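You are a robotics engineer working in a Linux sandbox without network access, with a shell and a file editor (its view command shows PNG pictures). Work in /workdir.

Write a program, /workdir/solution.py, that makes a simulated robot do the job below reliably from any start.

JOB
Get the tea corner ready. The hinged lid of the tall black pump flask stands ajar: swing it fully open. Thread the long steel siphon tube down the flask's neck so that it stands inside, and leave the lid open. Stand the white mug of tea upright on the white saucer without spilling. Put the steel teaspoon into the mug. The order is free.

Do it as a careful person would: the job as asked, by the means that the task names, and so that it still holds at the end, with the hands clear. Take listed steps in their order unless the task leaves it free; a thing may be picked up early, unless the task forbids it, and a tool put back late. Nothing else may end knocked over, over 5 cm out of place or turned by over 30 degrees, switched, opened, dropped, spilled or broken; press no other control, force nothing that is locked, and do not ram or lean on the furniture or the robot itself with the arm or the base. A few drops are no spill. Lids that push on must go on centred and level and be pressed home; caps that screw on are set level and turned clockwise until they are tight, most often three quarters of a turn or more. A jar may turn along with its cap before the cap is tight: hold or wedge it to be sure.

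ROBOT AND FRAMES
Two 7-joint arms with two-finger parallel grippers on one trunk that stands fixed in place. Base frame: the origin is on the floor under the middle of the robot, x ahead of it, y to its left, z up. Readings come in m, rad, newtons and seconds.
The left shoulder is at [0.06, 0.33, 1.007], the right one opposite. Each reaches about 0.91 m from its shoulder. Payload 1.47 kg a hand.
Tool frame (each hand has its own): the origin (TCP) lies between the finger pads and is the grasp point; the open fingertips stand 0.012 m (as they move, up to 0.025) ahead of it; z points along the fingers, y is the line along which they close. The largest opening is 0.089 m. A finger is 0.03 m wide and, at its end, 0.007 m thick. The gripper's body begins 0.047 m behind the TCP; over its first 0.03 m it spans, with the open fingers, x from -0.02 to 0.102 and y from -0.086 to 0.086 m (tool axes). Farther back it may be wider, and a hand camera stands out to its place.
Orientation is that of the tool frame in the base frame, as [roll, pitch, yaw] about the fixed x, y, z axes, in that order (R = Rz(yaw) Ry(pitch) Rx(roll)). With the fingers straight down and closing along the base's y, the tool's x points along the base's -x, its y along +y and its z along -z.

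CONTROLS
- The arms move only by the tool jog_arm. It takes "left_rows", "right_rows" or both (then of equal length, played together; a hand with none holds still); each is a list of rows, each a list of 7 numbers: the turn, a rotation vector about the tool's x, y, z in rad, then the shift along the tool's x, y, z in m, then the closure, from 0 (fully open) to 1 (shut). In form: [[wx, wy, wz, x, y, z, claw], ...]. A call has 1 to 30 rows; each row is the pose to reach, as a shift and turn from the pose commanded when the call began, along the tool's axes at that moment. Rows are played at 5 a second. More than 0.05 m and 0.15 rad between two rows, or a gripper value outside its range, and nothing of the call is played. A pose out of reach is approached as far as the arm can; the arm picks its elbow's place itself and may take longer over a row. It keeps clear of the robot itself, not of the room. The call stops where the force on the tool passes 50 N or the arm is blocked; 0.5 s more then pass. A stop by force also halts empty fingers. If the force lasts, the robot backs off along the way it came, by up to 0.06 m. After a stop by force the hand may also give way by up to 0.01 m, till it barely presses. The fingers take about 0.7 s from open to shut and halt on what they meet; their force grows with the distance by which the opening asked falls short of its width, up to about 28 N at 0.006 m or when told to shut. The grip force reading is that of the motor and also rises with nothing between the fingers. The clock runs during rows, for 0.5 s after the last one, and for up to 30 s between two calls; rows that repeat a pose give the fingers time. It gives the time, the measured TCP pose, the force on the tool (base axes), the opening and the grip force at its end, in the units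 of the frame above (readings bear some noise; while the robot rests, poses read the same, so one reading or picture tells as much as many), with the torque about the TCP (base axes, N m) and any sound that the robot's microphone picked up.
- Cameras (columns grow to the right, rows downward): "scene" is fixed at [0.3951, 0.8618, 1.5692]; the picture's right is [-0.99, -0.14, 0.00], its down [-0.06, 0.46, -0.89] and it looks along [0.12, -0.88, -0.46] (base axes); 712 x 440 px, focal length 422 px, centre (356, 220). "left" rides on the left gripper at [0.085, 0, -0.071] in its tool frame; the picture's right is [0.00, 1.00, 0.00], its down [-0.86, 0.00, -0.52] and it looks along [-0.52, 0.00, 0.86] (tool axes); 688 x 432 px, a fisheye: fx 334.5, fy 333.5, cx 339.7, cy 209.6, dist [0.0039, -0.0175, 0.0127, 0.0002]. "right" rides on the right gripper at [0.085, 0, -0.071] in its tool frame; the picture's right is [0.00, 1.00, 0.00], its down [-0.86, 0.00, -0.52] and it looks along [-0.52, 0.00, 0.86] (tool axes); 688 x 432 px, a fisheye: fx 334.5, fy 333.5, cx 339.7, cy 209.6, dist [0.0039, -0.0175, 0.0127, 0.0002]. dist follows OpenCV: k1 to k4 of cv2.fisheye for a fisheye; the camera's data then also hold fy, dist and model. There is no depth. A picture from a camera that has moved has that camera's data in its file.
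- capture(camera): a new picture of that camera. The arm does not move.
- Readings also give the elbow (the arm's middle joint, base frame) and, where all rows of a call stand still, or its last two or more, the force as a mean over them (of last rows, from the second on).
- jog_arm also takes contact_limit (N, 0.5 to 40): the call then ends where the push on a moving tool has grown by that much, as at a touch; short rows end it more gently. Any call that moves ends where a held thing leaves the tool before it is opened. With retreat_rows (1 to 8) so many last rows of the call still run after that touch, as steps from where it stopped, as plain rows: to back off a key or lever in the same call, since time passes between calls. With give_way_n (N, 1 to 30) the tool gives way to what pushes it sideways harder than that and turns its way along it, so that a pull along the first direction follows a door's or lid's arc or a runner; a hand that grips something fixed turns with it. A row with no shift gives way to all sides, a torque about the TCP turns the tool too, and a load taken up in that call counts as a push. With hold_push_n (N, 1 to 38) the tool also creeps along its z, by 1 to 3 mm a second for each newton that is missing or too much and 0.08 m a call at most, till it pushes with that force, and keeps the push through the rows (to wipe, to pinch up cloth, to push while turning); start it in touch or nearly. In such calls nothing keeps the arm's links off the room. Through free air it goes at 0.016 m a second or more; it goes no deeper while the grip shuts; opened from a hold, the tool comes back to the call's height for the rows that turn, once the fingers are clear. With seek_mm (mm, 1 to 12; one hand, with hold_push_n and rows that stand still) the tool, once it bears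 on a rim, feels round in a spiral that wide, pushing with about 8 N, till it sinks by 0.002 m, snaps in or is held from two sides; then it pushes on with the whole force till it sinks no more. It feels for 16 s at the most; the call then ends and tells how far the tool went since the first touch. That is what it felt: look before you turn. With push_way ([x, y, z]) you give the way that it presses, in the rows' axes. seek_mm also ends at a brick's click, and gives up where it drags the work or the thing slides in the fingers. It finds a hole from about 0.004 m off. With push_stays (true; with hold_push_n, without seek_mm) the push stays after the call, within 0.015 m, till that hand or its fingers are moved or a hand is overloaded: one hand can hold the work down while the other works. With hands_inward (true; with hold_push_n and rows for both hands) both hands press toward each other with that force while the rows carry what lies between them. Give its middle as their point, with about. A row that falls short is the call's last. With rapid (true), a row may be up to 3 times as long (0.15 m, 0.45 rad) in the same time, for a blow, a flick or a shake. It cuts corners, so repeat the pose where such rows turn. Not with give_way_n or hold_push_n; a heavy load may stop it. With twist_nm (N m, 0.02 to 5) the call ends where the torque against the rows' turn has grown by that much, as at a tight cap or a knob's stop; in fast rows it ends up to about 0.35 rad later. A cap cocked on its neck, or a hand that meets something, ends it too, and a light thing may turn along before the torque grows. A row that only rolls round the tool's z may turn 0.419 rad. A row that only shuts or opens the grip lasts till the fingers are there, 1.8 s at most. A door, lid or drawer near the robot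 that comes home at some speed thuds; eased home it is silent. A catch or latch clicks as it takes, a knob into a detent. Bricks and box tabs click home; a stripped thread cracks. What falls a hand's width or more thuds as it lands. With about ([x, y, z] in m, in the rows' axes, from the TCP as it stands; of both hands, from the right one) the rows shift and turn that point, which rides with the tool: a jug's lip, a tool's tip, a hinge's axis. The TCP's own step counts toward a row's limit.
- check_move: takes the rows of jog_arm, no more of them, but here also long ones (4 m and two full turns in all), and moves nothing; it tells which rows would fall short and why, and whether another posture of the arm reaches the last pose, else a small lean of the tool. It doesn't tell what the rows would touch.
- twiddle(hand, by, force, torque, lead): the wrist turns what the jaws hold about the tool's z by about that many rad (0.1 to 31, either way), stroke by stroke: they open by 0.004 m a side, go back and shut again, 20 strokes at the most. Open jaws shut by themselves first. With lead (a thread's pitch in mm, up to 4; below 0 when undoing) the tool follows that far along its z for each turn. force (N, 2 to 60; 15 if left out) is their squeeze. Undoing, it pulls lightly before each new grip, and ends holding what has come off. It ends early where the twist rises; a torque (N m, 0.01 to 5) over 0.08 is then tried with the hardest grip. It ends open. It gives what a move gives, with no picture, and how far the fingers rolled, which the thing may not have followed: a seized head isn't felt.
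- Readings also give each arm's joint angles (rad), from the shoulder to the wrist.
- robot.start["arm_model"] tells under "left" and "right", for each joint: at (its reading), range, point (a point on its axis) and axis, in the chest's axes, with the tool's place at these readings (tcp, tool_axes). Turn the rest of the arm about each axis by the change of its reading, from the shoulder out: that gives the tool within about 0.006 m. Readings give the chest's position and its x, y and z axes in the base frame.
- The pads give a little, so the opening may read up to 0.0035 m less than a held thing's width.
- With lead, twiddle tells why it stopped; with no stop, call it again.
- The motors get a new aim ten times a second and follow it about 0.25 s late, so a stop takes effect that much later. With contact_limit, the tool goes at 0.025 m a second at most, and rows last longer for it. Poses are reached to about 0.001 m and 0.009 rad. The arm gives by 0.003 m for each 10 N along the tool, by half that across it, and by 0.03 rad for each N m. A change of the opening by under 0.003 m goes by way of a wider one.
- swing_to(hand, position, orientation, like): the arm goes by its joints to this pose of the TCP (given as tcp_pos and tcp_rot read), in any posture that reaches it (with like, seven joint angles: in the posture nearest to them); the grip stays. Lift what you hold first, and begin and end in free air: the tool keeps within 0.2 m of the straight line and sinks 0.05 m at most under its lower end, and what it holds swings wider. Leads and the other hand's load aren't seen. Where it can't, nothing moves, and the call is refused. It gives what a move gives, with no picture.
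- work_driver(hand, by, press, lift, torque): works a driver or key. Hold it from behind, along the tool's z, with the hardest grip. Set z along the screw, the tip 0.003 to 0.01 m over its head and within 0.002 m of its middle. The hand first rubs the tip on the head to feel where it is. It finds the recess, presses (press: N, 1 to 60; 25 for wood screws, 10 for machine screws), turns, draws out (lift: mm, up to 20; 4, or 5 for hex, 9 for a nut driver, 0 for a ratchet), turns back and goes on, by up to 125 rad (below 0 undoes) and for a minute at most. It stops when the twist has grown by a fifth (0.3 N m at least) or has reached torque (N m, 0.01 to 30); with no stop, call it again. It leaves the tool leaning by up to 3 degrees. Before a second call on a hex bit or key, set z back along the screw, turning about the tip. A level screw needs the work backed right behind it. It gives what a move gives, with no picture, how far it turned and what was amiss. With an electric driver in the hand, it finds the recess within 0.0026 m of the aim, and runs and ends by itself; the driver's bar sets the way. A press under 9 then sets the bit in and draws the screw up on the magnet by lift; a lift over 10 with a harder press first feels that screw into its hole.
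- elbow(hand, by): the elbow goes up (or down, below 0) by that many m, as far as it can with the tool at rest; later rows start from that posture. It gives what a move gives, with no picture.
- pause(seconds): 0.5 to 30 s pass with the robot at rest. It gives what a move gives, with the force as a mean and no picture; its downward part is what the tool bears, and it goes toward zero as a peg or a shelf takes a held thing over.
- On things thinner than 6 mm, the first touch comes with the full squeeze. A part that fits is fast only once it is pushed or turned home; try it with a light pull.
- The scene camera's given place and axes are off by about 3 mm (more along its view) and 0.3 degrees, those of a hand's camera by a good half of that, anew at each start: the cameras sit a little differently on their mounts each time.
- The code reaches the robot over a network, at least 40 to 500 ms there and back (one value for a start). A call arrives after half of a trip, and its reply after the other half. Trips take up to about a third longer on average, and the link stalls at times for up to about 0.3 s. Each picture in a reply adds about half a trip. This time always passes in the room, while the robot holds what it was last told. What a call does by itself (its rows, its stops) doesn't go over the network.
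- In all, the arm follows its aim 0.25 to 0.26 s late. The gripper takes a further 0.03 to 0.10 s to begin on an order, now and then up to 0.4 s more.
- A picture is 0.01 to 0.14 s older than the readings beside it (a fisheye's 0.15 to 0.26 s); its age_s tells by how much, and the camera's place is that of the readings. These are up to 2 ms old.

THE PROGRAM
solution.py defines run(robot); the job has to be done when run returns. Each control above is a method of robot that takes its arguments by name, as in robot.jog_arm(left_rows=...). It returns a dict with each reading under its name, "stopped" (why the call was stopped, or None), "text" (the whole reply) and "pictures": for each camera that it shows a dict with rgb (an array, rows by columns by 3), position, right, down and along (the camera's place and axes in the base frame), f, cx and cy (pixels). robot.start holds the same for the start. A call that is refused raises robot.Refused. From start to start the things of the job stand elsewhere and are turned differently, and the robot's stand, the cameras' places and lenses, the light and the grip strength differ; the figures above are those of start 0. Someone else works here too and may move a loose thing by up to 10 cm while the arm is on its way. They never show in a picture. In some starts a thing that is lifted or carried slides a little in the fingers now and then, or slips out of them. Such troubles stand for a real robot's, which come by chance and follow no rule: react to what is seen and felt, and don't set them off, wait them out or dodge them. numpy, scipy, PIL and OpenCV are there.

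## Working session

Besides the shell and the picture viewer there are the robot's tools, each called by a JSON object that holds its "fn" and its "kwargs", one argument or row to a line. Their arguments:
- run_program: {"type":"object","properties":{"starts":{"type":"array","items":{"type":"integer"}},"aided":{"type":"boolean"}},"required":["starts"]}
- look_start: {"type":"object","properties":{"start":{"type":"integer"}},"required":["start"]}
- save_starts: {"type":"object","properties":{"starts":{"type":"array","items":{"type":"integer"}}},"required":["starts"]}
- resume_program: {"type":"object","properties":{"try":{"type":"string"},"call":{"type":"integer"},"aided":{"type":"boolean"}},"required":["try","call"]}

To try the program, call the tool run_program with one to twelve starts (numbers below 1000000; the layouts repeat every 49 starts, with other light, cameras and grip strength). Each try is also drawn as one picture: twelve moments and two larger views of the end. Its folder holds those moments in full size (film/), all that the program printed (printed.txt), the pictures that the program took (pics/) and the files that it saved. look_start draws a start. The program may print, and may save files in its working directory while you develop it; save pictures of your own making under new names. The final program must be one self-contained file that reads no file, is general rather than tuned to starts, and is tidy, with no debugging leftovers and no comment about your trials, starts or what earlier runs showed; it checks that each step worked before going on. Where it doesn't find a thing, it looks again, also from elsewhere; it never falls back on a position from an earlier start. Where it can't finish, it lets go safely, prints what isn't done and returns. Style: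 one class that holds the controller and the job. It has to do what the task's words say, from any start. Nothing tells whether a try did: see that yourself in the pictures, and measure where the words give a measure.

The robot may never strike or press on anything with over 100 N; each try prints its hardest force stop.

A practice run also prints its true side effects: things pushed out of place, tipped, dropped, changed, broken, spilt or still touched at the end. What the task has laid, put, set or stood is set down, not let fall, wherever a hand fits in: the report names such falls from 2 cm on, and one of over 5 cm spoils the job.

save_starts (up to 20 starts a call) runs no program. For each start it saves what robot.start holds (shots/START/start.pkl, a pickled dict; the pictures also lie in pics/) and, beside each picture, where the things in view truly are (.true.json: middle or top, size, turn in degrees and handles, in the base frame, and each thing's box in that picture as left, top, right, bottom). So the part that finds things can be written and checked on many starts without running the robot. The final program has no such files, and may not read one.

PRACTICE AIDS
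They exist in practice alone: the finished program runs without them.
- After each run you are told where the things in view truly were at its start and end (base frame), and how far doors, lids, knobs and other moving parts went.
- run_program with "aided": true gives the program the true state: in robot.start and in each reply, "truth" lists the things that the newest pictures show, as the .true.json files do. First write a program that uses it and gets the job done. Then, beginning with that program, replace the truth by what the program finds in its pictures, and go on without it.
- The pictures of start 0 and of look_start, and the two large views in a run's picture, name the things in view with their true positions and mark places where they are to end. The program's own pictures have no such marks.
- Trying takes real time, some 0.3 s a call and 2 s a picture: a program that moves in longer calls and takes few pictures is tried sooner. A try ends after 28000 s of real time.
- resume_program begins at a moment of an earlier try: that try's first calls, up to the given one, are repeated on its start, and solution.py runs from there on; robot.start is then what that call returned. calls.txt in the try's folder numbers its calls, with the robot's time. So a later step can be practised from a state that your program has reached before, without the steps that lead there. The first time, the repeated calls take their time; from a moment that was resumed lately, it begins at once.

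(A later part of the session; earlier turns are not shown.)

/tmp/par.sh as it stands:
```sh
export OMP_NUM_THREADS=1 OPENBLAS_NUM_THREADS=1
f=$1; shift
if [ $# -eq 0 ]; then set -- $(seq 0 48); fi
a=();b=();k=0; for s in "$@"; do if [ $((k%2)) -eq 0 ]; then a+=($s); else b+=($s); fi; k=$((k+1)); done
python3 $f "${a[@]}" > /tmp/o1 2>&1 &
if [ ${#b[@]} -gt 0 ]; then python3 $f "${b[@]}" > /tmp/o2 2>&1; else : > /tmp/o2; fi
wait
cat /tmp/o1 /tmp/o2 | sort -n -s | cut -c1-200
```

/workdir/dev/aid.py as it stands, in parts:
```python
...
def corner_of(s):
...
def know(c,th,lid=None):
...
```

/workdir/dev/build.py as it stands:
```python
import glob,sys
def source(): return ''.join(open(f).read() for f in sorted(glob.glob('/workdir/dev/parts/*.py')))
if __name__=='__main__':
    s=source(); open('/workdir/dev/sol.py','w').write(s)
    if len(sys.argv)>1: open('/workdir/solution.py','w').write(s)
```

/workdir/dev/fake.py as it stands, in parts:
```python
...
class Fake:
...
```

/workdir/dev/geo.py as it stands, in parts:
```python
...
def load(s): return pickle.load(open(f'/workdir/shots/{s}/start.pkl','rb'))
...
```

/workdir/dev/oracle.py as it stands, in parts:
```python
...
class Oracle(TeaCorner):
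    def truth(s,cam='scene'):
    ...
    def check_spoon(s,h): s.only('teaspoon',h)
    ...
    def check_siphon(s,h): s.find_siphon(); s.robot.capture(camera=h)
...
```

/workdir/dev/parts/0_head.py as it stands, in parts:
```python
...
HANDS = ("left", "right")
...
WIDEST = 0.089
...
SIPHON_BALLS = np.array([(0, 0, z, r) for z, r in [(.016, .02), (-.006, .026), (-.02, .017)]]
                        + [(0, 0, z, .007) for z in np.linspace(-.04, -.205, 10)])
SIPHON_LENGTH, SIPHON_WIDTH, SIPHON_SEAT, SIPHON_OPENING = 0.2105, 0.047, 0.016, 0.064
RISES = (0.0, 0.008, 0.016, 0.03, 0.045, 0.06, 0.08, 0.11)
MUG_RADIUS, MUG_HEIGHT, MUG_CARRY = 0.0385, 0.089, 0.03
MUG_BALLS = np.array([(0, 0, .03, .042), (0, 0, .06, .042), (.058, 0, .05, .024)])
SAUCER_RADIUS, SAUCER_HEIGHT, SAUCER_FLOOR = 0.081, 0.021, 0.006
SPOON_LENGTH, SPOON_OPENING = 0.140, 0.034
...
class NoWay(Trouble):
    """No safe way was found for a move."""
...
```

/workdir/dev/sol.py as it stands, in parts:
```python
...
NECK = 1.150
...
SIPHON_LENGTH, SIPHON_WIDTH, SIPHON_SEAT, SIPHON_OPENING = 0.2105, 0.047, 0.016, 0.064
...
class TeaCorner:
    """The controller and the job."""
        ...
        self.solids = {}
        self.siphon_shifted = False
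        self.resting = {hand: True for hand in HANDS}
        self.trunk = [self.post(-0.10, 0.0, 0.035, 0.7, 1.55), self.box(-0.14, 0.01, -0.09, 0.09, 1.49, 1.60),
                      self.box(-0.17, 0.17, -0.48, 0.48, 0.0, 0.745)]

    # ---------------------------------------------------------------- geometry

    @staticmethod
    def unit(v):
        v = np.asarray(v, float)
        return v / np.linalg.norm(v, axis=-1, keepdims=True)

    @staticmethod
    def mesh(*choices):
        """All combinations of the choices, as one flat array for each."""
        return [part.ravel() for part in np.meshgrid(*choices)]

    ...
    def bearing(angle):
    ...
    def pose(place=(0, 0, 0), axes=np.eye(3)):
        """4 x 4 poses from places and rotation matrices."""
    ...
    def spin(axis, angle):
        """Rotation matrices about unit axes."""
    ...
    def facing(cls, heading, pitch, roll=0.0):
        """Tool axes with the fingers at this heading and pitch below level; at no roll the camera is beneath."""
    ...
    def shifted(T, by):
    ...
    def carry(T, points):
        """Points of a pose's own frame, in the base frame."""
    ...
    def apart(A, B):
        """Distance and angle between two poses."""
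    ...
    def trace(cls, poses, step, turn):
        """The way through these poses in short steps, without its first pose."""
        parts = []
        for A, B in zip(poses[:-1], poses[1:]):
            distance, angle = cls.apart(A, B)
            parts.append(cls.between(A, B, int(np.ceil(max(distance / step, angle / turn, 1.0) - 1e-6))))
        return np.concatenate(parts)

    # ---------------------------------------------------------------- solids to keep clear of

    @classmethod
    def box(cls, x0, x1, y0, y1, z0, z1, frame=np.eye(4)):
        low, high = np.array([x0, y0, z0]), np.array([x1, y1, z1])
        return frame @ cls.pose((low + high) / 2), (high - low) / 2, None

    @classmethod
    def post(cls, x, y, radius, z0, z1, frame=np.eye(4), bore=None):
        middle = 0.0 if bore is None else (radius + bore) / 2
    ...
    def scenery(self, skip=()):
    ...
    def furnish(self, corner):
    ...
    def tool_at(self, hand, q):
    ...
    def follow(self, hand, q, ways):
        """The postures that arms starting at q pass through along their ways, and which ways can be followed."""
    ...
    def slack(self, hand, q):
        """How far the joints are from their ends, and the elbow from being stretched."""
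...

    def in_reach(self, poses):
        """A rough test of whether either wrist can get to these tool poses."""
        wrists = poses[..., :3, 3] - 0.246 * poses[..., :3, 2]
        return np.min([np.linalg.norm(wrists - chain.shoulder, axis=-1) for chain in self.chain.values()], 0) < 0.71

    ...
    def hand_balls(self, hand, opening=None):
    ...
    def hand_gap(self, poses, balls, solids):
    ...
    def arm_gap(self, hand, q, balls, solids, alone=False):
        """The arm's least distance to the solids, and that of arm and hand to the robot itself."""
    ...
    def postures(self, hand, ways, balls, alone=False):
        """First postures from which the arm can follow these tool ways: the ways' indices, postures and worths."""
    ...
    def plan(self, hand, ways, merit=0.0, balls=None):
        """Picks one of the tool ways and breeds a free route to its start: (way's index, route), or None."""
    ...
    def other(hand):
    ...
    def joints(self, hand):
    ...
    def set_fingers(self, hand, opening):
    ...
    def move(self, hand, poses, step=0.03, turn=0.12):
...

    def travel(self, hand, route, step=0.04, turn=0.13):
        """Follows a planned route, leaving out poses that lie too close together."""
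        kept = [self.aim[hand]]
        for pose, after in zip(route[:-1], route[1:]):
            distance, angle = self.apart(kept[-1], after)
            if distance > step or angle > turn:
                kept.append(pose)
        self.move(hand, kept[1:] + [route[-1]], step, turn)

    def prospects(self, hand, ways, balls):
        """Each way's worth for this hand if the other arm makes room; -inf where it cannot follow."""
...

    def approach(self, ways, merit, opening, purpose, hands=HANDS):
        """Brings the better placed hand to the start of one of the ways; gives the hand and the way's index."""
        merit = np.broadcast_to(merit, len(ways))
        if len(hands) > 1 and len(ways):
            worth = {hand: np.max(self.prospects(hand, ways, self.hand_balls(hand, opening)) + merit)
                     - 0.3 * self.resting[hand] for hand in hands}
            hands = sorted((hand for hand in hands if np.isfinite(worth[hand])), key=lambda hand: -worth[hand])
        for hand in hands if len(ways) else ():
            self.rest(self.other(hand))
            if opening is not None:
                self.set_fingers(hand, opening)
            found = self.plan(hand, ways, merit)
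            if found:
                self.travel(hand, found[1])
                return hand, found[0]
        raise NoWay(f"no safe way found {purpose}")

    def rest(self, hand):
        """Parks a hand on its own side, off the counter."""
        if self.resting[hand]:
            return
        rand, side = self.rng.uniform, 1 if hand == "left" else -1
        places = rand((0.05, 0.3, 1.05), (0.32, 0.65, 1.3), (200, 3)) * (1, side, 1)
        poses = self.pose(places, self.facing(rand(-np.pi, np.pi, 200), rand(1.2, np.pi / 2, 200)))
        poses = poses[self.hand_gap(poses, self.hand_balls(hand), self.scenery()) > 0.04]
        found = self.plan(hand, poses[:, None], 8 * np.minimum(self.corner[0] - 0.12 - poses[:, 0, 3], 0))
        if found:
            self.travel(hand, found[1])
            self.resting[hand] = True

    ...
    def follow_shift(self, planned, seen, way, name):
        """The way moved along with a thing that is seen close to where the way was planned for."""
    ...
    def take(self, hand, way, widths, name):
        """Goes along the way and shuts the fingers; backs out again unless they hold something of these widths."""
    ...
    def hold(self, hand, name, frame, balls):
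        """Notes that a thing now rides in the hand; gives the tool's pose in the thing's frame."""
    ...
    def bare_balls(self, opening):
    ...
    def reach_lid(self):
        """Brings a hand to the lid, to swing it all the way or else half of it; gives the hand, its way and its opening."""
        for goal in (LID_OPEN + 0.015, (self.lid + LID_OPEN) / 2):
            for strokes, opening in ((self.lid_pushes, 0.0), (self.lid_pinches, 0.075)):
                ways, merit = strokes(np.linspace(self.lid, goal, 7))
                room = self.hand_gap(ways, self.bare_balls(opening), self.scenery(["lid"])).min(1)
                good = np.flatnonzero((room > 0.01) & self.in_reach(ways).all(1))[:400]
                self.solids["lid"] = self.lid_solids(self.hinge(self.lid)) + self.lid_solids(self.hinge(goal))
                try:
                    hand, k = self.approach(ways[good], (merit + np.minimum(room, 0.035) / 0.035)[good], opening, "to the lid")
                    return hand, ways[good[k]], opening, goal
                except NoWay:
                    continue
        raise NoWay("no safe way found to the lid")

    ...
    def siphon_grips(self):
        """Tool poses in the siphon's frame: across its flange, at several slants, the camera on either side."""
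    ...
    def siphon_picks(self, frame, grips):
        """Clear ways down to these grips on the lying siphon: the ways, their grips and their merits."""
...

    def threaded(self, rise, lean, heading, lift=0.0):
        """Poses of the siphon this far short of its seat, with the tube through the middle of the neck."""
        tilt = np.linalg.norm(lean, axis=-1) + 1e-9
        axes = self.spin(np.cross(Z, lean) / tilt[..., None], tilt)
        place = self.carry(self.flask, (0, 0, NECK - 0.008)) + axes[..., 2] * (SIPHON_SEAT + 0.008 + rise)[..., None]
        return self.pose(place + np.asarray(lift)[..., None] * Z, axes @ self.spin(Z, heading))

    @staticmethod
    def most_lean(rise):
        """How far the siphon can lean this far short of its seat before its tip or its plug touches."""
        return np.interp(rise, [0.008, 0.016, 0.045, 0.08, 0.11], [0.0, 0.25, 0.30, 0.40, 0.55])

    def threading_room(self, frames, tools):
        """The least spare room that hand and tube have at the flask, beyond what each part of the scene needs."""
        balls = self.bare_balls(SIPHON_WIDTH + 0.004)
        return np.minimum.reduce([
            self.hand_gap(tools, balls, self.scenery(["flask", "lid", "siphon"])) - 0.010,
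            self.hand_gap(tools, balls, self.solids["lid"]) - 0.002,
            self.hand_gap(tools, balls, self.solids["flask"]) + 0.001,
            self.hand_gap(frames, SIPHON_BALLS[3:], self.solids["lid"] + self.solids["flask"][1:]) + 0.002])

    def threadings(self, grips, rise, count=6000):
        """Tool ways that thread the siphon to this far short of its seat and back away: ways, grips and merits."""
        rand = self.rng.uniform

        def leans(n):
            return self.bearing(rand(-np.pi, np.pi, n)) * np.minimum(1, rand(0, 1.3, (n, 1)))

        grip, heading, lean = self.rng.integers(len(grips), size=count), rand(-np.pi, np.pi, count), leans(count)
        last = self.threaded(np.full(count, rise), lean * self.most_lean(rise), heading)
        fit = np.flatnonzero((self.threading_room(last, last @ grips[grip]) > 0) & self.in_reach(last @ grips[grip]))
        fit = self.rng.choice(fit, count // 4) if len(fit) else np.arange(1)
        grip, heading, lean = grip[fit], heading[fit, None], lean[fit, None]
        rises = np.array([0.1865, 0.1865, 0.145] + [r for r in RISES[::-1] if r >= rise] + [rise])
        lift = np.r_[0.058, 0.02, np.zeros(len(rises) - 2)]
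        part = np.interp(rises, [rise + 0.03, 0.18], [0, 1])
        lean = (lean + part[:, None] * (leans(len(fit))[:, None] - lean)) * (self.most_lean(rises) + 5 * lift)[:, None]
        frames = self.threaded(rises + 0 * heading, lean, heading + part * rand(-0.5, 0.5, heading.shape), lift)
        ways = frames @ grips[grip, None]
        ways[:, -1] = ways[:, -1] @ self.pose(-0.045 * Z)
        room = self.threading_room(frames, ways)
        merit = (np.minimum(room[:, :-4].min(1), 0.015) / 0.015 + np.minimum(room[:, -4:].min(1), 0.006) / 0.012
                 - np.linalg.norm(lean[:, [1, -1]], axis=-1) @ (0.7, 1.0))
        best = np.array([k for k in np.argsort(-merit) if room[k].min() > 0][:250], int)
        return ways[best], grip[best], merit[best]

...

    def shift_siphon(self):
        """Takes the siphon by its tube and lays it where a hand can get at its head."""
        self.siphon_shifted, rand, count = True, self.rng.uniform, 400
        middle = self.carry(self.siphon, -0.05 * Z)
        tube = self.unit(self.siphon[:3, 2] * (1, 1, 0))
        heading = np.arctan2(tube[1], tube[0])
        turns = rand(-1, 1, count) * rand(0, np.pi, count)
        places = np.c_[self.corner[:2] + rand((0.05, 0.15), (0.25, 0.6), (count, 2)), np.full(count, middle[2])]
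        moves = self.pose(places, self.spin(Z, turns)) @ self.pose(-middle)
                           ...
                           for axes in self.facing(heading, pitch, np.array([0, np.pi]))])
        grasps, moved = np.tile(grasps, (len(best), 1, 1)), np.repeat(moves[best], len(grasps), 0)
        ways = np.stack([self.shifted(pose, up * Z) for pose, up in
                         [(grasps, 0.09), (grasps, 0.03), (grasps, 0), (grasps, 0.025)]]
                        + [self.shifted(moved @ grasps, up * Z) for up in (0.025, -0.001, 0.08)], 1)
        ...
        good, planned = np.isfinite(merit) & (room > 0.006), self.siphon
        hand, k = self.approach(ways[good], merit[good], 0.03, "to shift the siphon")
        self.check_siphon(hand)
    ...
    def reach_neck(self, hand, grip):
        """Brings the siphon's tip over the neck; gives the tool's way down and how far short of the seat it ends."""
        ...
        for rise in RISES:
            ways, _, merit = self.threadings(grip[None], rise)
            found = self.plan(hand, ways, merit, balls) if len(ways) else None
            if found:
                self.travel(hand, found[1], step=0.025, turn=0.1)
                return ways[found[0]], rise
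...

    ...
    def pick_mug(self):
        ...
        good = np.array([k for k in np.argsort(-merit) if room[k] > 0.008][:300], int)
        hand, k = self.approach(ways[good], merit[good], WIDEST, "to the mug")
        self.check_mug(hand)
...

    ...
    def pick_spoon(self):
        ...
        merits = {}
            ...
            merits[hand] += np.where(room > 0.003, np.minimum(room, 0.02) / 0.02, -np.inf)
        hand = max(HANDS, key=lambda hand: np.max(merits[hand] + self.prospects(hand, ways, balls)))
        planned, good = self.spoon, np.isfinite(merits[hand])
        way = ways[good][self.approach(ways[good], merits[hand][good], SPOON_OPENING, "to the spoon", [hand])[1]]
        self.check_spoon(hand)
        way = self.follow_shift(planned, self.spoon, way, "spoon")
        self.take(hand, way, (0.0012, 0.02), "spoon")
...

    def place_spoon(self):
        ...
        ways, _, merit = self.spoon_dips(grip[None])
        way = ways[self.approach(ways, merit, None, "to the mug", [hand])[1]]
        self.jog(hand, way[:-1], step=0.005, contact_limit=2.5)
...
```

```bash
cd /workdir && cat > /tmp/t8.py <<'E'
import sys; sys.path.insert(0,'/workdir/dev')
from fake import *
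for s in [int(a) for a in sys.argv[1:]]:
    f=Fake(s); c=TeaCorner(f); c.furnish(corner_of(s)); th=truth(s); know(c,th,LID_OPEN)
    grips,balls=c.siphon_grips(),c.bare_balls(SIPHON_WIDTH)
    ways, grip, merit = c.siphon_picks(c.siphon, grips)
    for h in HANDS:
        b=np.full(len(grips),-np.inf); np.maximum.at(b,grip,c.prospects(h,ways,balls)); print(s,'pick',h,np.round(b,1))
    for rise in RISES[:7]:
        ways,grip,merit=c.threadings(grips,rise); line='%d %.3f n=%d '%(s,rise,len(ways))
        for h in HANDS:
            p=c.prospects(h,ways,balls); ok=np.isfinite(p); line+=' %s %s %.1f'%(h[0],np.bincount(grip[ok],minlength=len(grips)),p.max(initial=-9))
        print(line)
E
bash /tmp/par.sh /tmp/t8.py 3 31 18 25
```

```text
3 pick left [ 1.7  1.5 -inf -inf -inf  1.7  1.6 -inf -inf -inf]
3 pick right [1.7 1.7 1.7 1.7 1.7 1.7 1.7 1.7 1.7 1.7]
3 0.000 n=0  l [0 0 0 0 0 0 0 0 0 0] -9.0 r [0 0 0 0 0 0 0 0 0 0] -9.0
3 0.008 n=0  l [0 0 0 0 0 0 0 0 0 0] -9.0 r [0 0 0 0 0 0 0 0 0 0] -9.0
3 0.016 n=0  l [0 0 0 0 0 0 0 0 0 0] -9.0 r [0 0 0 0 0 0 0 0 0 0] -9.0
3 0.030 n=5  l [0 0 0 0 0 0 0 0 0 0] -9.0 r [0 1 0 2 0 0 0 0 1 1] 1.7
3 0.045 n=38  l [0 0 0 0 0 0 0 0 0 0] -9.0 r [5 7 4 1 1 2 2 3 3 0] 1.7
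3 0.060 n=62  l [0 0 0 0 0 0 0 0 0 0] -9.0 r [10  2  4  6  4  2  3  6  2  0] 1.7
3 0.080 n=61  l [0 0 1 0 0 0 0 0 0 0] 1.3 r [ 6 11  7  3  5  3  7  0  4  0] 1.7
18 pick left [ 1.7 -inf -inf -inf -inf  1.7 -inf -inf -inf -inf]
18 pick right [1.7 1.7 1.7 1.7 1.7 1.7 1.7 1.7 1.7 1.7]
18 0.000 n=19  l [0 0 0 0 0 0 0 0 0 6] 1.7 r [0 0 0 0 0 0 0 0 0 0] -9.0
18 0.008 n=139  l [ 0  0  0  6  2  0  0  0 12  9] 1.7 r [0 0 0 0 0 0 0 0 0 0] -9.0
18 0.016 n=250  l [ 0  1  4 14  4  0  7  8 11  3] 1.7 r [0 0 0 0 0 0 0 0 0 1] 0.9
18 0.030 n=250  l [ 5 11 18 13  8  4 18 13 13  6] 1.7 r [1 0 5 0 2 0 9 3 1 2] 1.7
18 0.045 n=250  l [22 19 14  6  6 12 24 11  5  6] 1.7 r [ 7  7  5  0  2 13 14  6  3  2] 1.7
18 0.060 n=250  l [27 20 19 10  4 18 12  8 11  6] 1.7 r [10  6  4  2  2 14  6  9  5  1] 1.7
18 0.080 n=250  l [22 26  5 11  5 17  9 10  5  3] 1.7 r [ 6 13  4  5  1 12 12  5  3  4] 1.7
25 pick left [-inf -inf -inf -inf -inf -inf -inf -inf -inf -inf]
25 pick right [-inf -inf  1.7  1.7  1.7 -inf -inf  1.7  1.7  1.7]
25 0.000 n=195  l [ 0  0  0  0  4  0  0  0  6 57] 1.7 r [0 0 0 0 0 0 0 0 0 5] 1.4
25 0.008 n=250  l [ 0  0  0  1  3  0  0  0 48 38] 1.7 r [0 0 0 0 0 0 0 0 8 4] 1.7
25 0.016 n=250  l [ 0  4  0 12 11  0  3 23 30 28] 1.7 r [ 0  1  0  3  0  0  0  0  4 10] 1.7
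25 0.030 n=250  l [ 4 12  7 14  6  5 13 20 24  4] 1.7 r [1 5 1 5 0 2 6 8 3 2] 1.7
25 0.045 n=250  l [10 19 19  6  6 20 17 11 10  7] 1.7 r [ 5  8 10  2  2  9 11  4  8  6] 1.7
25 0.060 n=250  l [17 10 10 22  6 12 16 14  8  7] 1.7 r [ 5  5  6  5  1 10  9  8  7  2] 1.7
25 0.080 n=250  l [10 15 16  8  1 25 21 16  8  7] 1.7 r [10  5  1  2  0  9 11 10  8  2] 1.7
31 pick left [-inf -inf -inf -inf -inf -inf -inf -inf -inf -inf]
31 pick right [1.7 1.7 1.7 1.7 1.7 1.7 1.7 1.7 1.7 1.7]
31 0.000 n=0  l [0 0 0 0 0 0 0 0 0 0] -9.0 r [0 0 0 0 0 0 0 0 0 0] -9.0
31 0.008 n=0  l [0 0 0 0 0 0 0 0 0 0] -9.0 r [0 0 0 0 0 0 0 0 0 0] -9.0
31 0.016 n=2  l [0 0 0 0 0 0 0 0 0 0] -9.0 r [0 0 0 0 2 0 0 0 0 0] 0.4
31 0.030 n=11  l [0 0 0 0 0 0 0 0 0 0] -9.0 r [0 1 2 1 2 0 0 0 1 1] 1.7
31 0.045 n=63  l [0 0 0 0 0 0 0 0 0 0] -9.0 r [12  8  7  7  2  5  1  4  2  1] 1.7
31 0.060 n=68  l [0 0 0 0 0 0 0 0 0 0] -9.0 r [8 7 7 7 7 3 7 3 3 2] 1.7
31 0.080 n=85  l [0 0 0 0 0 0 0 0 0 0] -9.0 r [17  4 13  6  2  4  3  2  5  1] 1.7
```

```bash
cd /workdir && python3 - <<'E'
p='dev/parts/1_core.py'; s=open(p).read()
s=s.replace('''    # ---------------------------------------------------------------- solids to keep clear of
''','''    def climb(self, score, rows, spread, rounds, brood, shrink=0.8):
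        """Betters each row of parameters by random steps that shrink; gives the rows and their scores, best first."""
        rows, values, each = np.array(rows, float), score(rows), np.arange(len(rows))
        for k in range(rounds):
            steps = self.rng.normal(0, 1, (len(rows), brood, rows.shape[1])) * self.rng.uniform(0.2, 1.2, (brood, 1))
            tries = rows[:, None] + steps * spread * shrink ** k
            scores = score(tries.reshape(-1, rows.shape[1])).reshape(len(rows), brood)
            better = scores.max(1) > values
            rows[better], values[better] = tries[each, scores.argmax(1)][better], scores.max(1)[better]
        order = np.argsort(-values)
        return rows[order], values[order]

    # ---------------------------------------------------------------- solids to keep clear of
''')
a=s.index('    def approach('); b=s.index('    def rest(')
s=s[:a]+'''    def approach(self, ways, merits, opening, purpose):
        """Brings a hand to the start of one of the ways, by their merits for each hand; gives the hand and the way's index."""
        merits = {hand: np.broadcast_to(merit, len(ways)) for hand, merit in merits.items()}
        worth = {hand: np.max(merit + self.prospects(hand, ways, self.hand_balls(hand, opening)), initial=-np.inf)
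                 - 0.3 * self.resting[hand] if len(merits) > 1 else 0.0 for hand, merit in merits.items()}
        for hand in sorted(worth, key=worth.get, reverse=True):
            if np.isfinite(worth[hand]):
                self.rest(self.other(hand))
                if opening is not None:
                    self.set_fingers(hand, opening)
                usable = np.flatnonzero(np.isfinite(merits[hand]))
                found = self.plan(hand, ways[usable], merits[hand][usable])
                if found:
                    self.travel(hand, found[1])
                    return hand, usable[found[0]]
        raise NoWay(f"no safe way found {purpose}")

'''+s[b:]
s=s.replace('''        self.move(hand, kept[1:] + [route[-1]], step, turn)''','''        self.move(hand, kept[1:] + [route[-1]], step, turn)''')
s=s.replace('''    def travel(self, hand, route, step=0.04, turn=0.13):
        """Follows a planned route, leaving out poses that lie too close together."""
        kept = [self.aim[hand]]''','''    def travel(self, hand, route):
        """Follows a planned route, gently with a load, leaving out poses that lie too close together."""
        kept, (step, turn) = [self.aim[hand]], (0.025, 0.1) if len(self.load[hand]) else (0.04, 0.13)''')
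open(p,'w').write(s)

p='dev/parts/3_job.py'; s=open(p).read()
s=s.replace('''                try:
                    hand, k = self.approach(ways[good], (merit + np.minimum(room, 0.035) / 0.035)[good], opening, "to the lid")
''','''                merit = (merit + np.minimum(room, 0.035) / 0.035)[good]
                try:
                    hand, k = self.approach(ways[good], dict.fromkeys(HANDS, merit), opening, "to the lid")
''')
a=s.index('    def threadings('); b=s.index('    def shift_siphon(')
s=s[:a]+'''    def threading_ways(self, grips, rise, rows):
        """For rows of grip, heading, last lean, first lean and turn: the tool's ways, their merits and their spare room."""
        rises = np.array([0.1865, 0.1865, 0.145] + [r for r in RISES[::-1] if r >= rise] + [rise])
        lift, part = np.r_[0.058, 0.02, np.zeros(len(rises) - 2)], np.interp(rises, [rise + 0.03, 0.18], [0, 1])
        lean = rows[:, None, 2:4] + part[:, None] * (rows[:, None, 4:6] - rows[:, None, 2:4])
        lean *= (self.most_lean(rises) + 5 * lift)[:, None] / np.maximum(np.linalg.norm(lean, axis=-1, keepdims=True), 1)
        frames = self.threaded(rises + 0 * rows[:, :1], lean, rows[:, 1:2] + part * np.clip(rows[:, 6:], -0.6, 0.6), lift)
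        ways = frames @ grips[rows[:, :1].astype(int)]
        ways[:, -1] = ways[:, -1] @ self.pose(-0.045 * Z)
        room = self.threading_room(frames, ways)
        merit = (np.minimum(room[:, :-4].min(1), 0.015) / 0.015 + np.minimum(room[:, -4:].min(1), 0.006) / 0.012
                 - np.linalg.norm(lean[:, [1, -1]], axis=-1) @ (0.7, 1.0))
        return ways, merit, np.where(self.in_reach(ways).all(1), room.min(1), -0.05)

    def threadings(self, grips, rise, count=5000):
        """Tool ways that thread the siphon to this far short of its seat and back away: ways, grips and merits."""
        def score(rows):
            _, merit, room = self.threading_ways(grips, rise, rows)
            return merit + 500 * np.minimum(room - 0.0005, 0)

        rand = self.rng.uniform
        rows = np.c_[self.rng.integers(len(grips), size=count), rand(-np.pi, np.pi, count), rand(-1, 1, (count, 5)) * 0.9]
        lean = rows[:, 2:4] / np.maximum(np.linalg.norm(rows[:, 2:4], axis=1, keepdims=True), 1)
        last = self.threaded(np.full(count, rise), lean * self.most_lean(rise), rows[:, 1])
        tools = last @ grips[rows[:, 0].astype(int)]
        room = np.minimum(self.threading_room(last, tools), 0) - ~self.in_reach(tools)
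        if room.max() > -0.003:
            rows = self.climb(score, rows[np.argsort(-room, kind="stable")[:200]], (0, .06, .3, .3, .6, .6, .3), 5, 3)[0]
        ways, merit, room = self.threading_ways(grips, rise, rows[:200])
        return ways[room > 0], rows[:200][room > 0, 0].astype(int), merit[room > 0]

    def pick_siphon(self):
        """Takes the siphon by its head, so that it can be lowered far; gives the hand and the tool's pose in its frame."""
        planned, grips, balls = self.siphon, self.siphon_grips(), self.bare_balls(SIPHON_OPENING)
        ways, grip, merit = self.siphon_picks(planned, grips)
        reach = {hand: self.prospects(hand, ways, balls) for hand in HANDS}
        worth = {hand: np.full(len(grips), -np.inf) for hand in HANDS}
        for rise, cost in zip(RISES, RISE_COSTS):
            threadings, used, value = self.threadings(grips, rise)
            for hand in HANDS:
                value_here = value + self.prospects(hand, threadings, self.bare_balls(SIPHON_WIDTH)) - cost
                np.maximum.at(worth[hand], used, value_here)
            best = max(np.max(worth[hand][grip] + merit + reach[hand], initial=-np.inf) for hand in HANDS)
            if best > 5.2 - cost:
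                break
        if best < max(values.max() for values in worth.values()) + 0.5 and not self.siphon_shifted:
            self.shift_siphon()
            return self.pick_siphon()
        hand, k = self.approach(ways, {hand: worth[hand][grip] + merit for hand in HANDS}, SIPHON_OPENING, "to the siphon")
        self.check_siphon(hand)
        way = self.follow_shift(planned, self.siphon, ways[k], "siphon")
        self.take(hand, way, (0.038, 0.052), "siphon")
        grip = self.hold(hand, "siphon", self.siphon, SIPHON_BALLS)
        self.move(hand, [self.shifted(way[-1], 0.02 * Z), self.shifted(way[0], 0.01 * Z)], step=0.012)
        return hand, grip

'''+s[b:]
s=s.replace('''hand, k = self.approach(ways[good], merit[good], 0.03, "to shift the siphon")''','''hand, k = self.approach(ways[good], dict.fromkeys(HANDS, merit[good]), 0.03, "to shift the siphon")''')
s=s.replace('''hand, k = self.approach(ways[good], merit[good], WIDEST, "to the mug")''','''hand, k = self.approach(ways[good], dict.fromkeys(HANDS, merit[good]), WIDEST, "to the mug")''')
s=s.replace("self.travel(hand, found[1], step=0.025, turn=0.1)","self.travel(hand, found[1])").replace("found = self.plan(hand, ways, merit, balls) if len(ways) else None","found = self.plan(hand, ways, merit, balls)")
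s=s.replace('''        hand = max(HANDS, key=lambda hand: np.max(merits[hand] + self.prospects(hand, ways, balls)))
        planned, good = self.spoon, np.isfinite(merits[hand])
        way = ways[good][self.approach(ways[good], merits[hand][good], SPOON_OPENING, "to the spoon", [hand])[1]]
        self.check_spoon(hand)
        way = self.follow_shift(planned, self.spoon, way, "spoon")''','''        planned = self.spoon
        hand, k = self.approach(ways, merits, SPOON_OPENING, "to the spoon")
        self.check_spoon(hand)
        way = self.follow_shift(planned, self.spoon, ways[k], "spoon")''')
s=s.replace('''self.approach(ways, merit, None, "to the mug", [hand])''','''self.approach(ways, {hand: merit}, None, "to the mug")''')
open(p,'w').write(s)
p='dev/parts/0_head.py'; s=open(p).read()
s=s.replace("0.06, 0.08, 0.11)\n","0.06, 0.08, 0.11)\nRISE_COSTS = (0.0, 0.3, 0.6, 1.4, 2.6, 4.5, 7.0, 10.0)\n")
open(p,'w').write(s)
E
python3 dev/build.py; time bash /tmp/par.sh /tmp/t1.py 3 31 18 25 19 32 21 44 0 15
```

```text
 0   81 lid r 87 4s  ["siphon's tube:r", 'siphon:r'] rise 0.016 338 26s
 3  -70 lid r 69 2s  ['siphon:r'] rise 0.06 201 21s
15 -102 lid r 69 2s  ['siphon:r'] rise 0.008 258 11s
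18   71 lid l 71 3s  ['siphon:l'] rise 0.03 250 12s
19  -62 lid r 89 3s  ['siphon:r'] rise 0.03 277 8s
21   -5 lid r 89 3s  ['lid:r', 'siphon:r'] rise 0.08 259 8s
25   88 lid r 85 5s  ['siphon:r'] rise 0.0 252 5s
31  -63 lid r 123 2s  ['siphon:r'] rise 0.03 287 8s
32  -85 lid r 69 1s  ['siphon:r'] rise 0.03 224 11s
44  -11 lid r 85 3s  ['lid:r', "siphon's tube:r", 'siphon:r'] rise 0.11 353 24s
real	1m32.111s
user	2m34.373s
sys	0m4.955s
```

```bash
cd /workdir && cat > /tmp/t9.py <<'E'
import sys; sys.path.insert(0,'/workdir/dev')
from fake import *
class O(TeaCorner):
    def check_flask(s,h): pass
    def check_siphon(s,h): pass
    def find_siphon(s): pass
    def take(s,h,way,w,n): s.move(h,way); s.set_fingers(h,w[0]+0.004)
    def threadings(s,grips,rise):
        w,g,m=TeaCorner.threadings(s,grips,rise); line='%d %.3f n=%d '%(s.n,rise,len(w))
        for h in HANDS:
            p=s.prospects(h,w,s.bare_balls(SIPHON_WIDTH)); ok=np.isfinite(p); line+=' %s %s %.1f'%(h[0],np.bincount(g[ok],minlength=len(grips)),(p+m).max(initial=-9))
        if len(w): print(line)
        return w,g,m
    def plan(s,h,ways,merit=0.0,balls=None):
        r=TeaCorner.plan(s,h,ways,merit,balls)
        if balls is not None and len(ways):
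            i,g,w=s.postures(h,ways,balls); print(s.n,'plan',h,len(g),'found' if r else 'NONE',s.joints(h), g[np.argmax(w)] if len(g) else '')
        return r
for s in [int(a) for a in sys.argv[1:]]:
    f=Fake(s); c=O(f); c.n=s; c.furnish(corner_of(s)); th=truth(s); know(c,th,LID_OPEN)
    h,g=c.pick_siphon(); print(s,'picked',h,np.argmin([c.apart(g,k)[1] for k in c.siphon_grips()])); c.reach_neck(h,g)
E
bash /tmp/par.sh /tmp/t9.py 3 21 44
```

```text
3 0.030 n=10  l [0 0 0 0 0 0 0 0 0 0] -9.0 r [1 2 0 2 0 0 0 0 3 0] 2.0
3 0.045 n=34  l [0 0 0 0 0 0 0 0 0 0] -9.0 r [2 2 3 6 3 1 4 3 3 3] 2.8
3 picked right 8
3 0.030 n=6  l [0] -9.0 r [6] 2.0
3 plan right 84 found [-0.7   -0.653  0.484  2.453  0.78   1.518  1.102] [-0.458 -1.159  0.344  2.535  1.912  0.311 -1.242]
21 0.080 n=2  l [0 0 0 0 0 0 0 0 0 0] -9.0 r [0 0 0 0 0 0 0 0 0 0] -9.0
21 0.110 n=36  l [0 0 1 0 0 1 1 2 0 0] 2.3 r [0 1 1 1 0 6 2 2 0 1] 2.6
21 picked right 6
21 0.080 n=7  l [0] -9.0 r [3] 1.9
21 plan right 208 found [-0.813 -0.546  0.675  2.26   0.576  1.414  1.231] [ 0.027 -0.316 -0.092  1.936  1.683  0.126 -0.92 ]
44 0.060 n=6  l [0 0 1 0 0 2 2 1 0 0] 2.0 r [0 0 0 0 0 1 0 1 0 0] 1.7
44 0.080 n=13  l [0 3 1 2 1 0 1 2 2 0] 2.6 r [0 1 0 1 0 0 0 0 0 0] 1.9
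44 0.110 n=65  l [4 5 1 0 0 4 2 0 3 1] 2.6 r [1 3 0 0 0 4 3 1 2 1] 2.7
44 0.060 n=3  l [0 1 0 0 0 2 0 0 0 0] 1.9 r [0 0 0 0 0 0 0 0 0 0] -9.0
44 0.080 n=15  l [3 1 0 0 0 1 0 1 1 0] 2.4 r [3 0 0 0 0 0 1 1 0 0] 2.4
44 picked left 1
44 0.045 n=1  l [1] 2.0 r [0] -9.0
44 plan left 82 found [-1.454 -0.569  2.112  1.376  0.248  1.528  1.857] [-1.791 -0.315  2.142  1.566  2.474  0.849  1.492]
```

```bash
cd /workdir && cat > /tmp/t10.py <<'E'
import sys; sys.path.insert(0,'/workdir/dev')
from fake import *
f=Fake(21); c=TeaCorner(f); ch=c.chain['right']; print(ch.range.T); print(ch.lines[:,:3,1]); print(ch.lines[:,:3,0]); print(ch.tool)
r=np.random.default_rng(0); q=r.uniform(ch.range[:,0],ch.range[:,1],(200000,7))
T=c.tool_at('right',q); d=np.linalg.norm(T[:,:3,3]-0.246*T[:,:3,2]-ch.shoulder,axis=1); sl=c.slack('right',q)
for m in (0.04,0.15,0.35): print(m,np.percentile(d[sl>m],[50,90,99,100]))
# reach rate against wrist distance for level tools
n=1500; P=c.pose(r.uniform((0.5,-0.45,1.15),(0.8,-0.1,1.3),(n,3)),c.facing(r.uniform(-2,2,n),r.uniform(0,0.7,n),r.choice([0,np.pi],n)))
d=np.linalg.norm(P[:,:3,3]-0.246*P[:,:3,2]-ch.shoulder,axis=1); c.solids={'x':[c.box(5,6,5,6,5,6)]}
p=np.concatenate([c.prospects('right',P[k:k+100,None],c.bare_balls(.05)) for k in range(0,n,100)])
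for lo in np.arange(0.56,0.74,0.015):
    k=(d>lo)&(d<lo+0.015); print(round(lo,3),k.sum(),np.isfinite(p[k]).mean().round(2),np.median(p[k]).round(2))
E
python3 /tmp/t10.py
```

```text
[[-3.054 -2.025 -3.054 -0.052 -3.054 -1.658 -3.054]
 [ 3.054  2.059  3.054  3.159  3.054  3.107  3.054]]
[[ 0.06  -0.33   1.007]
 [ 0.06  -0.33   1.007]
 [ 0.06  -0.33   1.3  ]
 [ 0.112 -0.33   1.3  ]
 [ 0.035 -0.33   1.643]
 [ 0.035 -0.33   1.643]
 [-0.041 -0.33   1.74 ]]
[[ 0.  0.  1.]
 [ 0.  1. -0.]
 [-0.  0.  1.]
 [ 0.  1.  0.]
 [-0.  0.  1.]
 [ 0.  1. -0.]
 [-0.  0.  1.]]
[[-1.    -0.    -0.    -0.041]
 [ 0.    -1.     0.    -0.33 ]
 [-0.     0.     1.     1.889]
 [ 0.     0.     0.     1.   ]]
0.04 [0.501 0.672 0.714 0.723]
0.15 [0.504 0.666 0.71  0.719]
0.35 [0.509 0.654 0.696 0.707]
0.56 65 0.98 1.71
0.575 62 1.0 1.71
0.59 65 0.98 1.71
0.605 67 0.97 1.71
0.62 66 0.94 1.71
0.635 51 1.0 1.71
0.65 73 1.0 1.71
0.665 62 0.95 1.71
0.68 73 0.93 1.71
0.695 44 0.77 1.53
0.71 44 0.41 -inf
0.725 37 0.0 -inf
```

```bash
cd /workdir && python3 - <<'E'
p='dev/parts/1_core.py'; s=open(p).read()
a=s.index('    def in_reach('); b=s.index('    @staticmethod\n    def fingertip')
s=s[:a]+'''    def spare_reach(self, poses, hands=HANDS):
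        """Roughly how much farther than to these tool poses the nearest of these hands could reach."""
        wrists = poses[..., :3, 3] - 0.246 * poses[..., :3, 2]
        return 0.71 - np.min([np.linalg.norm(wrists - self.chain[hand].shoulder, axis=-1) for hand in hands], 0)

'''+s[b:]
open(p,'w').write(s)
p='dev/parts/3_job.py'; s=open(p).read()
s=s.replace("self.in_reach(ways).all(1))[:400]","(self.spare_reach(ways).min(1) > 0))[:400]")
a=s.index('    def threaded('); b=s.index('    def pick_siphon(')
s=s[:a]+'''    def threaded(self, rise, lean, heading, lift=0.0):
        """Poses of the siphon this far short of its seat, its tube through the neck's middle; a lean of 1 just fits."""
        size = np.linalg.norm(lean, axis=-1) + 1e-9
        most = np.interp(rise, [0.008, 0.016, 0.045, 0.08, 0.11], [0.0, 0.25, 0.30, 0.40, 0.55]) + 5 * lift
        axes = self.spin(self.bearing(np.arctan2(lean[..., 0], -lean[..., 1])), most * np.minimum(size, 1))
        place = self.carry(self.flask, (0, 0, NECK - 0.008)) + axes[..., 2] * np.expand_dims(SIPHON_SEAT + 0.008 + rise, -1)
        return self.pose(place + np.expand_dims(lift, -1) * Z, axes @ self.spin(Z, heading))

    def threading_room(self, frames, tools, hands):
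        """The least spare room that hand and tube have at the flask, beyond what each part of the scene needs."""
        balls = self.bare_balls(SIPHON_WIDTH + 0.004)
        return np.minimum.reduce([
            self.hand_gap(tools, balls, self.scenery(["flask", "lid", "siphon"])) - 0.010,
            self.hand_gap(tools, balls, self.solids["lid"]) - 0.002,
            self.hand_gap(tools, balls, self.solids["flask"]) + 0.001,
            self.hand_gap(frames, SIPHON_BALLS[3:], self.solids["lid"] + self.solids["flask"][1:]) + 0.002,
            0.3 * self.spare_reach(tools, hands)])

    def threadings(self, grips, rise, hands):
        """Tool ways that thread the siphon to this far short of its seat and back away: ways, grips and merits.

        A way is bred from a row of numbers: its grip, its heading, its last lean, its first lean and its turn.
        """
        rises = np.array([0.1865, 0.1865, 0.145] + [r for r in RISES[::-1] if r >= rise] + [rise])
        lift, part = np.r_[0.058, 0.02, np.zeros(len(rises) - 2)], np.interp(rises, [rise + 0.03, 0.18], [0, 1])

        def end_room(rows):
            frames = self.threaded(rise, rows[:, 2:4], rows[:, 1])
            tools = frames @ grips[rows[:, 0].astype(int)]
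            return np.minimum(self.threading_room(frames, tools, hands), self.threading_room(frames, tools @ away, hands))

        def build(rows):
            lean = rows[:, None, 2:4] + part[:, None] * (rows[:, None, 4:6] - rows[:, None, 2:4])
            frames = self.threaded(rises, lean, rows[:, 1:2] + part * np.clip(rows[:, 6:], -0.6, 0.6), lift)
            ways = frames @ grips[rows[:, :1].astype(int)]
            ways[:, -1] = ways[:, -1] @ away
            room = self.threading_room(frames, ways, hands)
            merit = (np.minimum(room[:, :-4].min(1), 0.015) / 0.015 + np.minimum(room[:, -4:].min(1), 0.006) / 0.012
                     - np.arccos(np.minimum(frames[:, [1, -1], 2, 2], 1)) @ (0.7, 1.0))
            return ways, merit + 500 * np.minimum(room.min(1), 0), room.min(1) > 0

        away, rand = self.pose(-0.045 * Z), self.rng.uniform
        rows = np.c_[self.rng.integers(len(grips), size=2000), rand(-np.pi, np.pi, 2000), rand(-0.8, 0.8, (2000, 5))]
        rows = rows[np.argsort(-np.minimum(end_room(rows), 0), kind="stable")[:150]]
        rows, room = self.climb(lambda rows: np.minimum(end_room(rows), 0.001), rows, (0, .15, .5, .5, 0, 0, 0), 6, 4)
        rows = rows[room > -0.0005]
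        if len(rows):
            rows = self.climb(lambda rows: build(rows)[1], rows, (0, .04, .15, .15, .7, .7, .3), 7, 2 + 100 // len(rows))[0]
        ways, merit, free = build(rows)
        return ways[free], rows[free, 0].astype(int), merit[free]

'''+s[b:]
s=s.replace("self.threadings(grips, rise)","self.threadings(grips, rise, HANDS)").replace("self.threadings(grip[None], rise)","self.threadings(grip[None], rise, [hand])")
open(p,'w').write(s)
E
sed -i 's/def threadings(s,grips,rise):/def threadings(s,grips,rise,hs):/; s/TeaCorner.threadings(s,grips,rise)/TeaCorner.threadings(s,grips,rise,hs)/' /tmp/t9.py; python3 dev/build.py; time bash /tmp/par.sh /tmp/t9.py 3 21 44 48
```

```text
3 0.016 n=1  l [0 0 0 0 0 0 0 0 0 0] -9.0 r [0 0 0 0 0 0 0 0 0 1] 1.1
3 0.030 n=33  l [0 0 0 0 0 0 0 0 0 0] -9.0 r [4 2 3 1 2 4 0 6 3 3] 2.4
3 0.045 n=68  l [0 0 0 0 0 0 0 0 0 0] -9.0 r [6 7 3 8 7 3 1 3 4 4] 2.8
3 picked right 5
3 0.030 n=28  l [0] -9.0 r [22] 2.3
3 plan right 56 NONE [-0.691 -0.783  0.737  2.325  0.6    1.486  1.385] [-0.517 -0.923  0.213  2.424  2.096  0.849 -1.898]
3 0.045 n=57  l [0] -9.0 r [29] 2.7
3 plan right 55 NONE [-0.691 -0.783  0.737  2.325  0.6    1.486  1.385] [-0.196 -0.876  0.086  2.374  1.927  0.686 -2.048]
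3 0.060 n=71  l [0] -9.0 r [36] 2.7
3 plan right 73 NONE [-0.691 -0.783  0.737  2.325  0.6    1.486  1.385] [-0.972 -1.015  0.369  2.459  2.169  1.238 -1.74 ]
3 0.080 n=74  l [0] -9.0 r [31] 2.8
3 plan right 64 NONE [-0.691 -0.783  0.737  2.325  0.6    1.486  1.385] [ 1.497  1.615 -2.58   2.393  2.08   1.023 -0.498]
3 0.110 n=99  l [5] 2.4 r [26] 2.6
3 plan right 80 found [-0.691 -0.783  0.737  2.325  0.6    1.486  1.385] [-0.727 -1.037  0.574  2.655 -0.233 -0.678  0.597]
21 0.060 n=2  l [0 0 0 0 0 0 0 0 0 0] -9.0 r [0 0 0 0 0 0 0 0 0 0] -9.0
21 0.080 n=15  l [0 0 2 0 0 0 0 0 0 0] 1.4 r [1 1 1 0 0 0 0 1 0 0] 2.0
21 0.110 n=52  l [1 3 1 2 2 0 1 2 0 1] 2.4 r [3 0 2 0 1 2 2 2 3 1] 2.5
21 picked right 7
21 0.060 n=2  l [0] -9.0 r [1] 1.8
21 plan right 32 NONE [-0.818 -0.489  0.598  2.279  0.641  1.437  1.138] [ 0.131 -0.404 -0.221  2.015  1.732  0.255 -1.121]
21 0.080 n=10  l [1] 1.1 r [6] 2.0
21 plan right 282 found [-0.818 -0.489  0.598  2.279  0.641  1.437  1.138] [-1.359 -0.679  1.539  1.542 -1.044  0.837  1.067]
44 0.030 n=2  l [0 0 0 0 0 1 1 0 0 0] 1.7 r [0 0 0 0 0 0 0 0 0 0] -9.0
44 0.045 n=1  l [0 0 0 0 0 0 1 0 0 0] 2.0 r [0 0 0 0 0 0 0 0 0 0] -9.0
44 0.060 n=18  l [5 3 1 0 0 5 2 1 0 0] 2.3 r [1 0 0 0 0 1 1 0 0 1] 1.8
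44 0.080 n=43  l [7 4 4 4 2 0 8 5 4 1] 2.5 r [0 2 1 2 1 0 0 0 0 0] 2.5
44 0.110 n=78  l [3 1 8 4 5 5 4 5 2 0] 2.5 r [2 1 1 0 2 4 2 4 1 0] 2.5
44 0.030 n=3  l [2 0 0 0 0 1 0 0 0 0] 1.7 r [0 0 0 0 0 0 0 0 0 0] -9.0
44 0.045 n=3  l [0 0 0 0 0 2 0 0 0 0] 2.1 r [0 0 0 0 0 0 0 0 0 0] -9.0
44 picked left 0
44 0.030 n=2  l [2] 1.7 r [0] -9.0
44 plan left 151 found [ 0.303  0.618  0.993  1.259 -0.57   1.603  2.499] [-0.161  0.994  1.672  1.116  0.327  0.415  1.82 ]
48 0.045 n=4  l [0 0 0 0 0 0 0 0 0 0] -9.0 r [2 1 0 0 0 1 0 0 0 0] 2.0
48 0.060 n=21  l [0 0 1 0 0 0 0 0 0 0] 1.1 r [3 0 0 3 2 2 2 2 2 1] 2.4
48 picked right 5
48 0.045 n=16  l [0] -9.0 r [16] 1.9
48 plan right 564 found [-0.822 -0.593  0.767  2.233  0.51   1.402  1.322] [-1.474 -1.479  1.057  1.909 -0.943  0.282  1.883]
real	0m47.141s
user	1m8.667s
sys	0m2.163s
```

```bash
cd /workdir && cat > /tmp/t11.py <<'E'
import sys; sys.path.insert(0,'/workdir/dev')
from fake import *
class O(TeaCorner):
    dbg=False
    def check_flask(s,h): pass
    def check_siphon(s,h): pass
    def find_siphon(s): pass
    def take(s,h,way,w,n): s.move(h,way); s.set_fingers(h,w[0]+0.004)
    def routes(self, hand, goals, bends, ways, balls):
        poses,worth,safe=TeaCorner.routes(self,hand,goals,bends,ways,balls)
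        if self.dbg:
            k=np.argmax(worth); al,good=self.follow(hand,self.joints(hand)[None],np.concatenate([poses[k],ways[k,1:]])[None]); al=al[0]
            g=self.hand_gap(poses[k],self.hand_balls(hand),self.scenery()); ag=self.arm_gap(hand,al,balls,self.scenery()); sl=self.slack(hand,al)
            who=min(self.solids,key=lambda n:self.hand_gap(poses[k],self.hand_balls(hand),self.solids[n])[3:-3].min())
            print('w %.2f safe %d good %d hand %.3f@%d %s arm %.3f@%d slack %.2f@%d'%(worth[k],safe.sum(),good[0],g[3:-3].min(),g[3:-3].argmin()+3,who,ag.min(),ag.argmin(),sl.min(),sl.argmin()),(al[39]-goals[k]).round(1))
        return poses,worth,safe
s=3
f=Fake(s); c=O(f); c.n=s; c.furnish(corner_of(s)); th=truth(s); know(c,th,LID_OPEN)
G=c.siphon_grips()[5:6]; c.siphon_grips=lambda:G
h,g=c.pick_siphon(); c.dbg=True
ways,_,m=c.threadings(g[None],0.03,[h]); print(c.joints(h)); print(c.plan(h,ways,m,c.bare_balls(SIPHON_WIDTH)) is not None)
E
python3 /tmp/t11.py
```

```text
[-0.691 -0.783  0.737  2.325  0.601  1.486  1.385]
w -1.27 safe 0 good 1 hand -0.026@35 lid arm 0.025@0 slack 0.41@44 [-0.2 -0.   0.1  0.  -0.   0.1  0.1]
w -0.22 safe 0 good 1 hand 0.038@36 flask arm 0.025@0 slack 0.38@15 [-0.3 -0.1  0.1  0.   0.   0.2  0.2]
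w 0.31 safe 0 good 1 hand 0.000@35 flask arm 0.025@0 slack 0.40@46 [ 0.4  0.  -0.2 -0.  -0.  -0.2 -0.2]
w -0.06 safe 0 good 1 hand -0.001@36 flask arm 0.022@24 slack 0.39@24 [ 0.3  0.  -0.2 -0.  -0.  -0.2 -0.2]
w -0.18 safe 0 good 1 hand -0.006@36 lid arm 0.015@13 slack 0.32@14 [ 0.3  0.1 -0.2 -0.  -0.  -0.2 -0.2]
w -0.22 safe 0 good 1 hand 0.008@34 cabinet arm 0.025@0 slack 0.46@42 [ 0.2  0.  -0.1 -0.  -0.  -0.1 -0.1]
w 0.14 safe 0 good 1 hand -0.002@36 flask arm 0.025@0 slack 0.43@46 [ 0.3  0.  -0.1 -0.  -0.  -0.2 -0.1]
w -0.07 safe 0 good 1 hand 0.033@36 lid arm 0.025@0 slack 0.37@25 [-0. -0.  0.  0.  0.  0.  0.]
w 0.06 safe 0 good 1 hand 0.011@36 lid arm 0.025@0 slack 0.34@29 [ 0.2  0.  -0.1 -0.  -0.  -0.1 -0.1]
w -0.06 safe 0 good 1 hand 0.047@36 lid arm 0.020@23 slack 0.29@24 [-0.2 -0.1  0.1  0.   0.   0.1  0.1]
w 0.43 safe 0 good 1 hand 0.025@36 flask arm 0.025@0 slack 0.32@29 [ 0.3  0.  -0.2 -0.  -0.  -0.2 -0.2]
w 0.16 safe 0 good 1 hand 0.006@36 lid arm 0.025@0 slack 0.11@25 [ 0.2  0.  -0.1 -0.  -0.  -0.1 -0.1]
w -0.07 safe 0 good 1 hand -0.002@36 lid arm 0.023@28 slack 0.18@27 [ 0.  0. -0. -0. -0. -0. -0.]
w 0.76 safe 0 good 1 hand 0.024@36 flask arm 0.025@0 slack 0.19@26 [ 0.2  0.  -0.1 -0.  -0.  -0.1 -0.1]
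w 0.65 safe 0 good 1 hand 0.016@36 lid arm 0.025@0 slack 0.22@26 [ 0.2  0.  -0.1 -0.  -0.  -0.1 -0.1]
w 0.86 safe 0 good 1 hand 0.017@35 lid arm 0.025@0 slack 0.36@26 [ 0.2  0.  -0.1 -0.  -0.  -0.1 -0.1]
False
```

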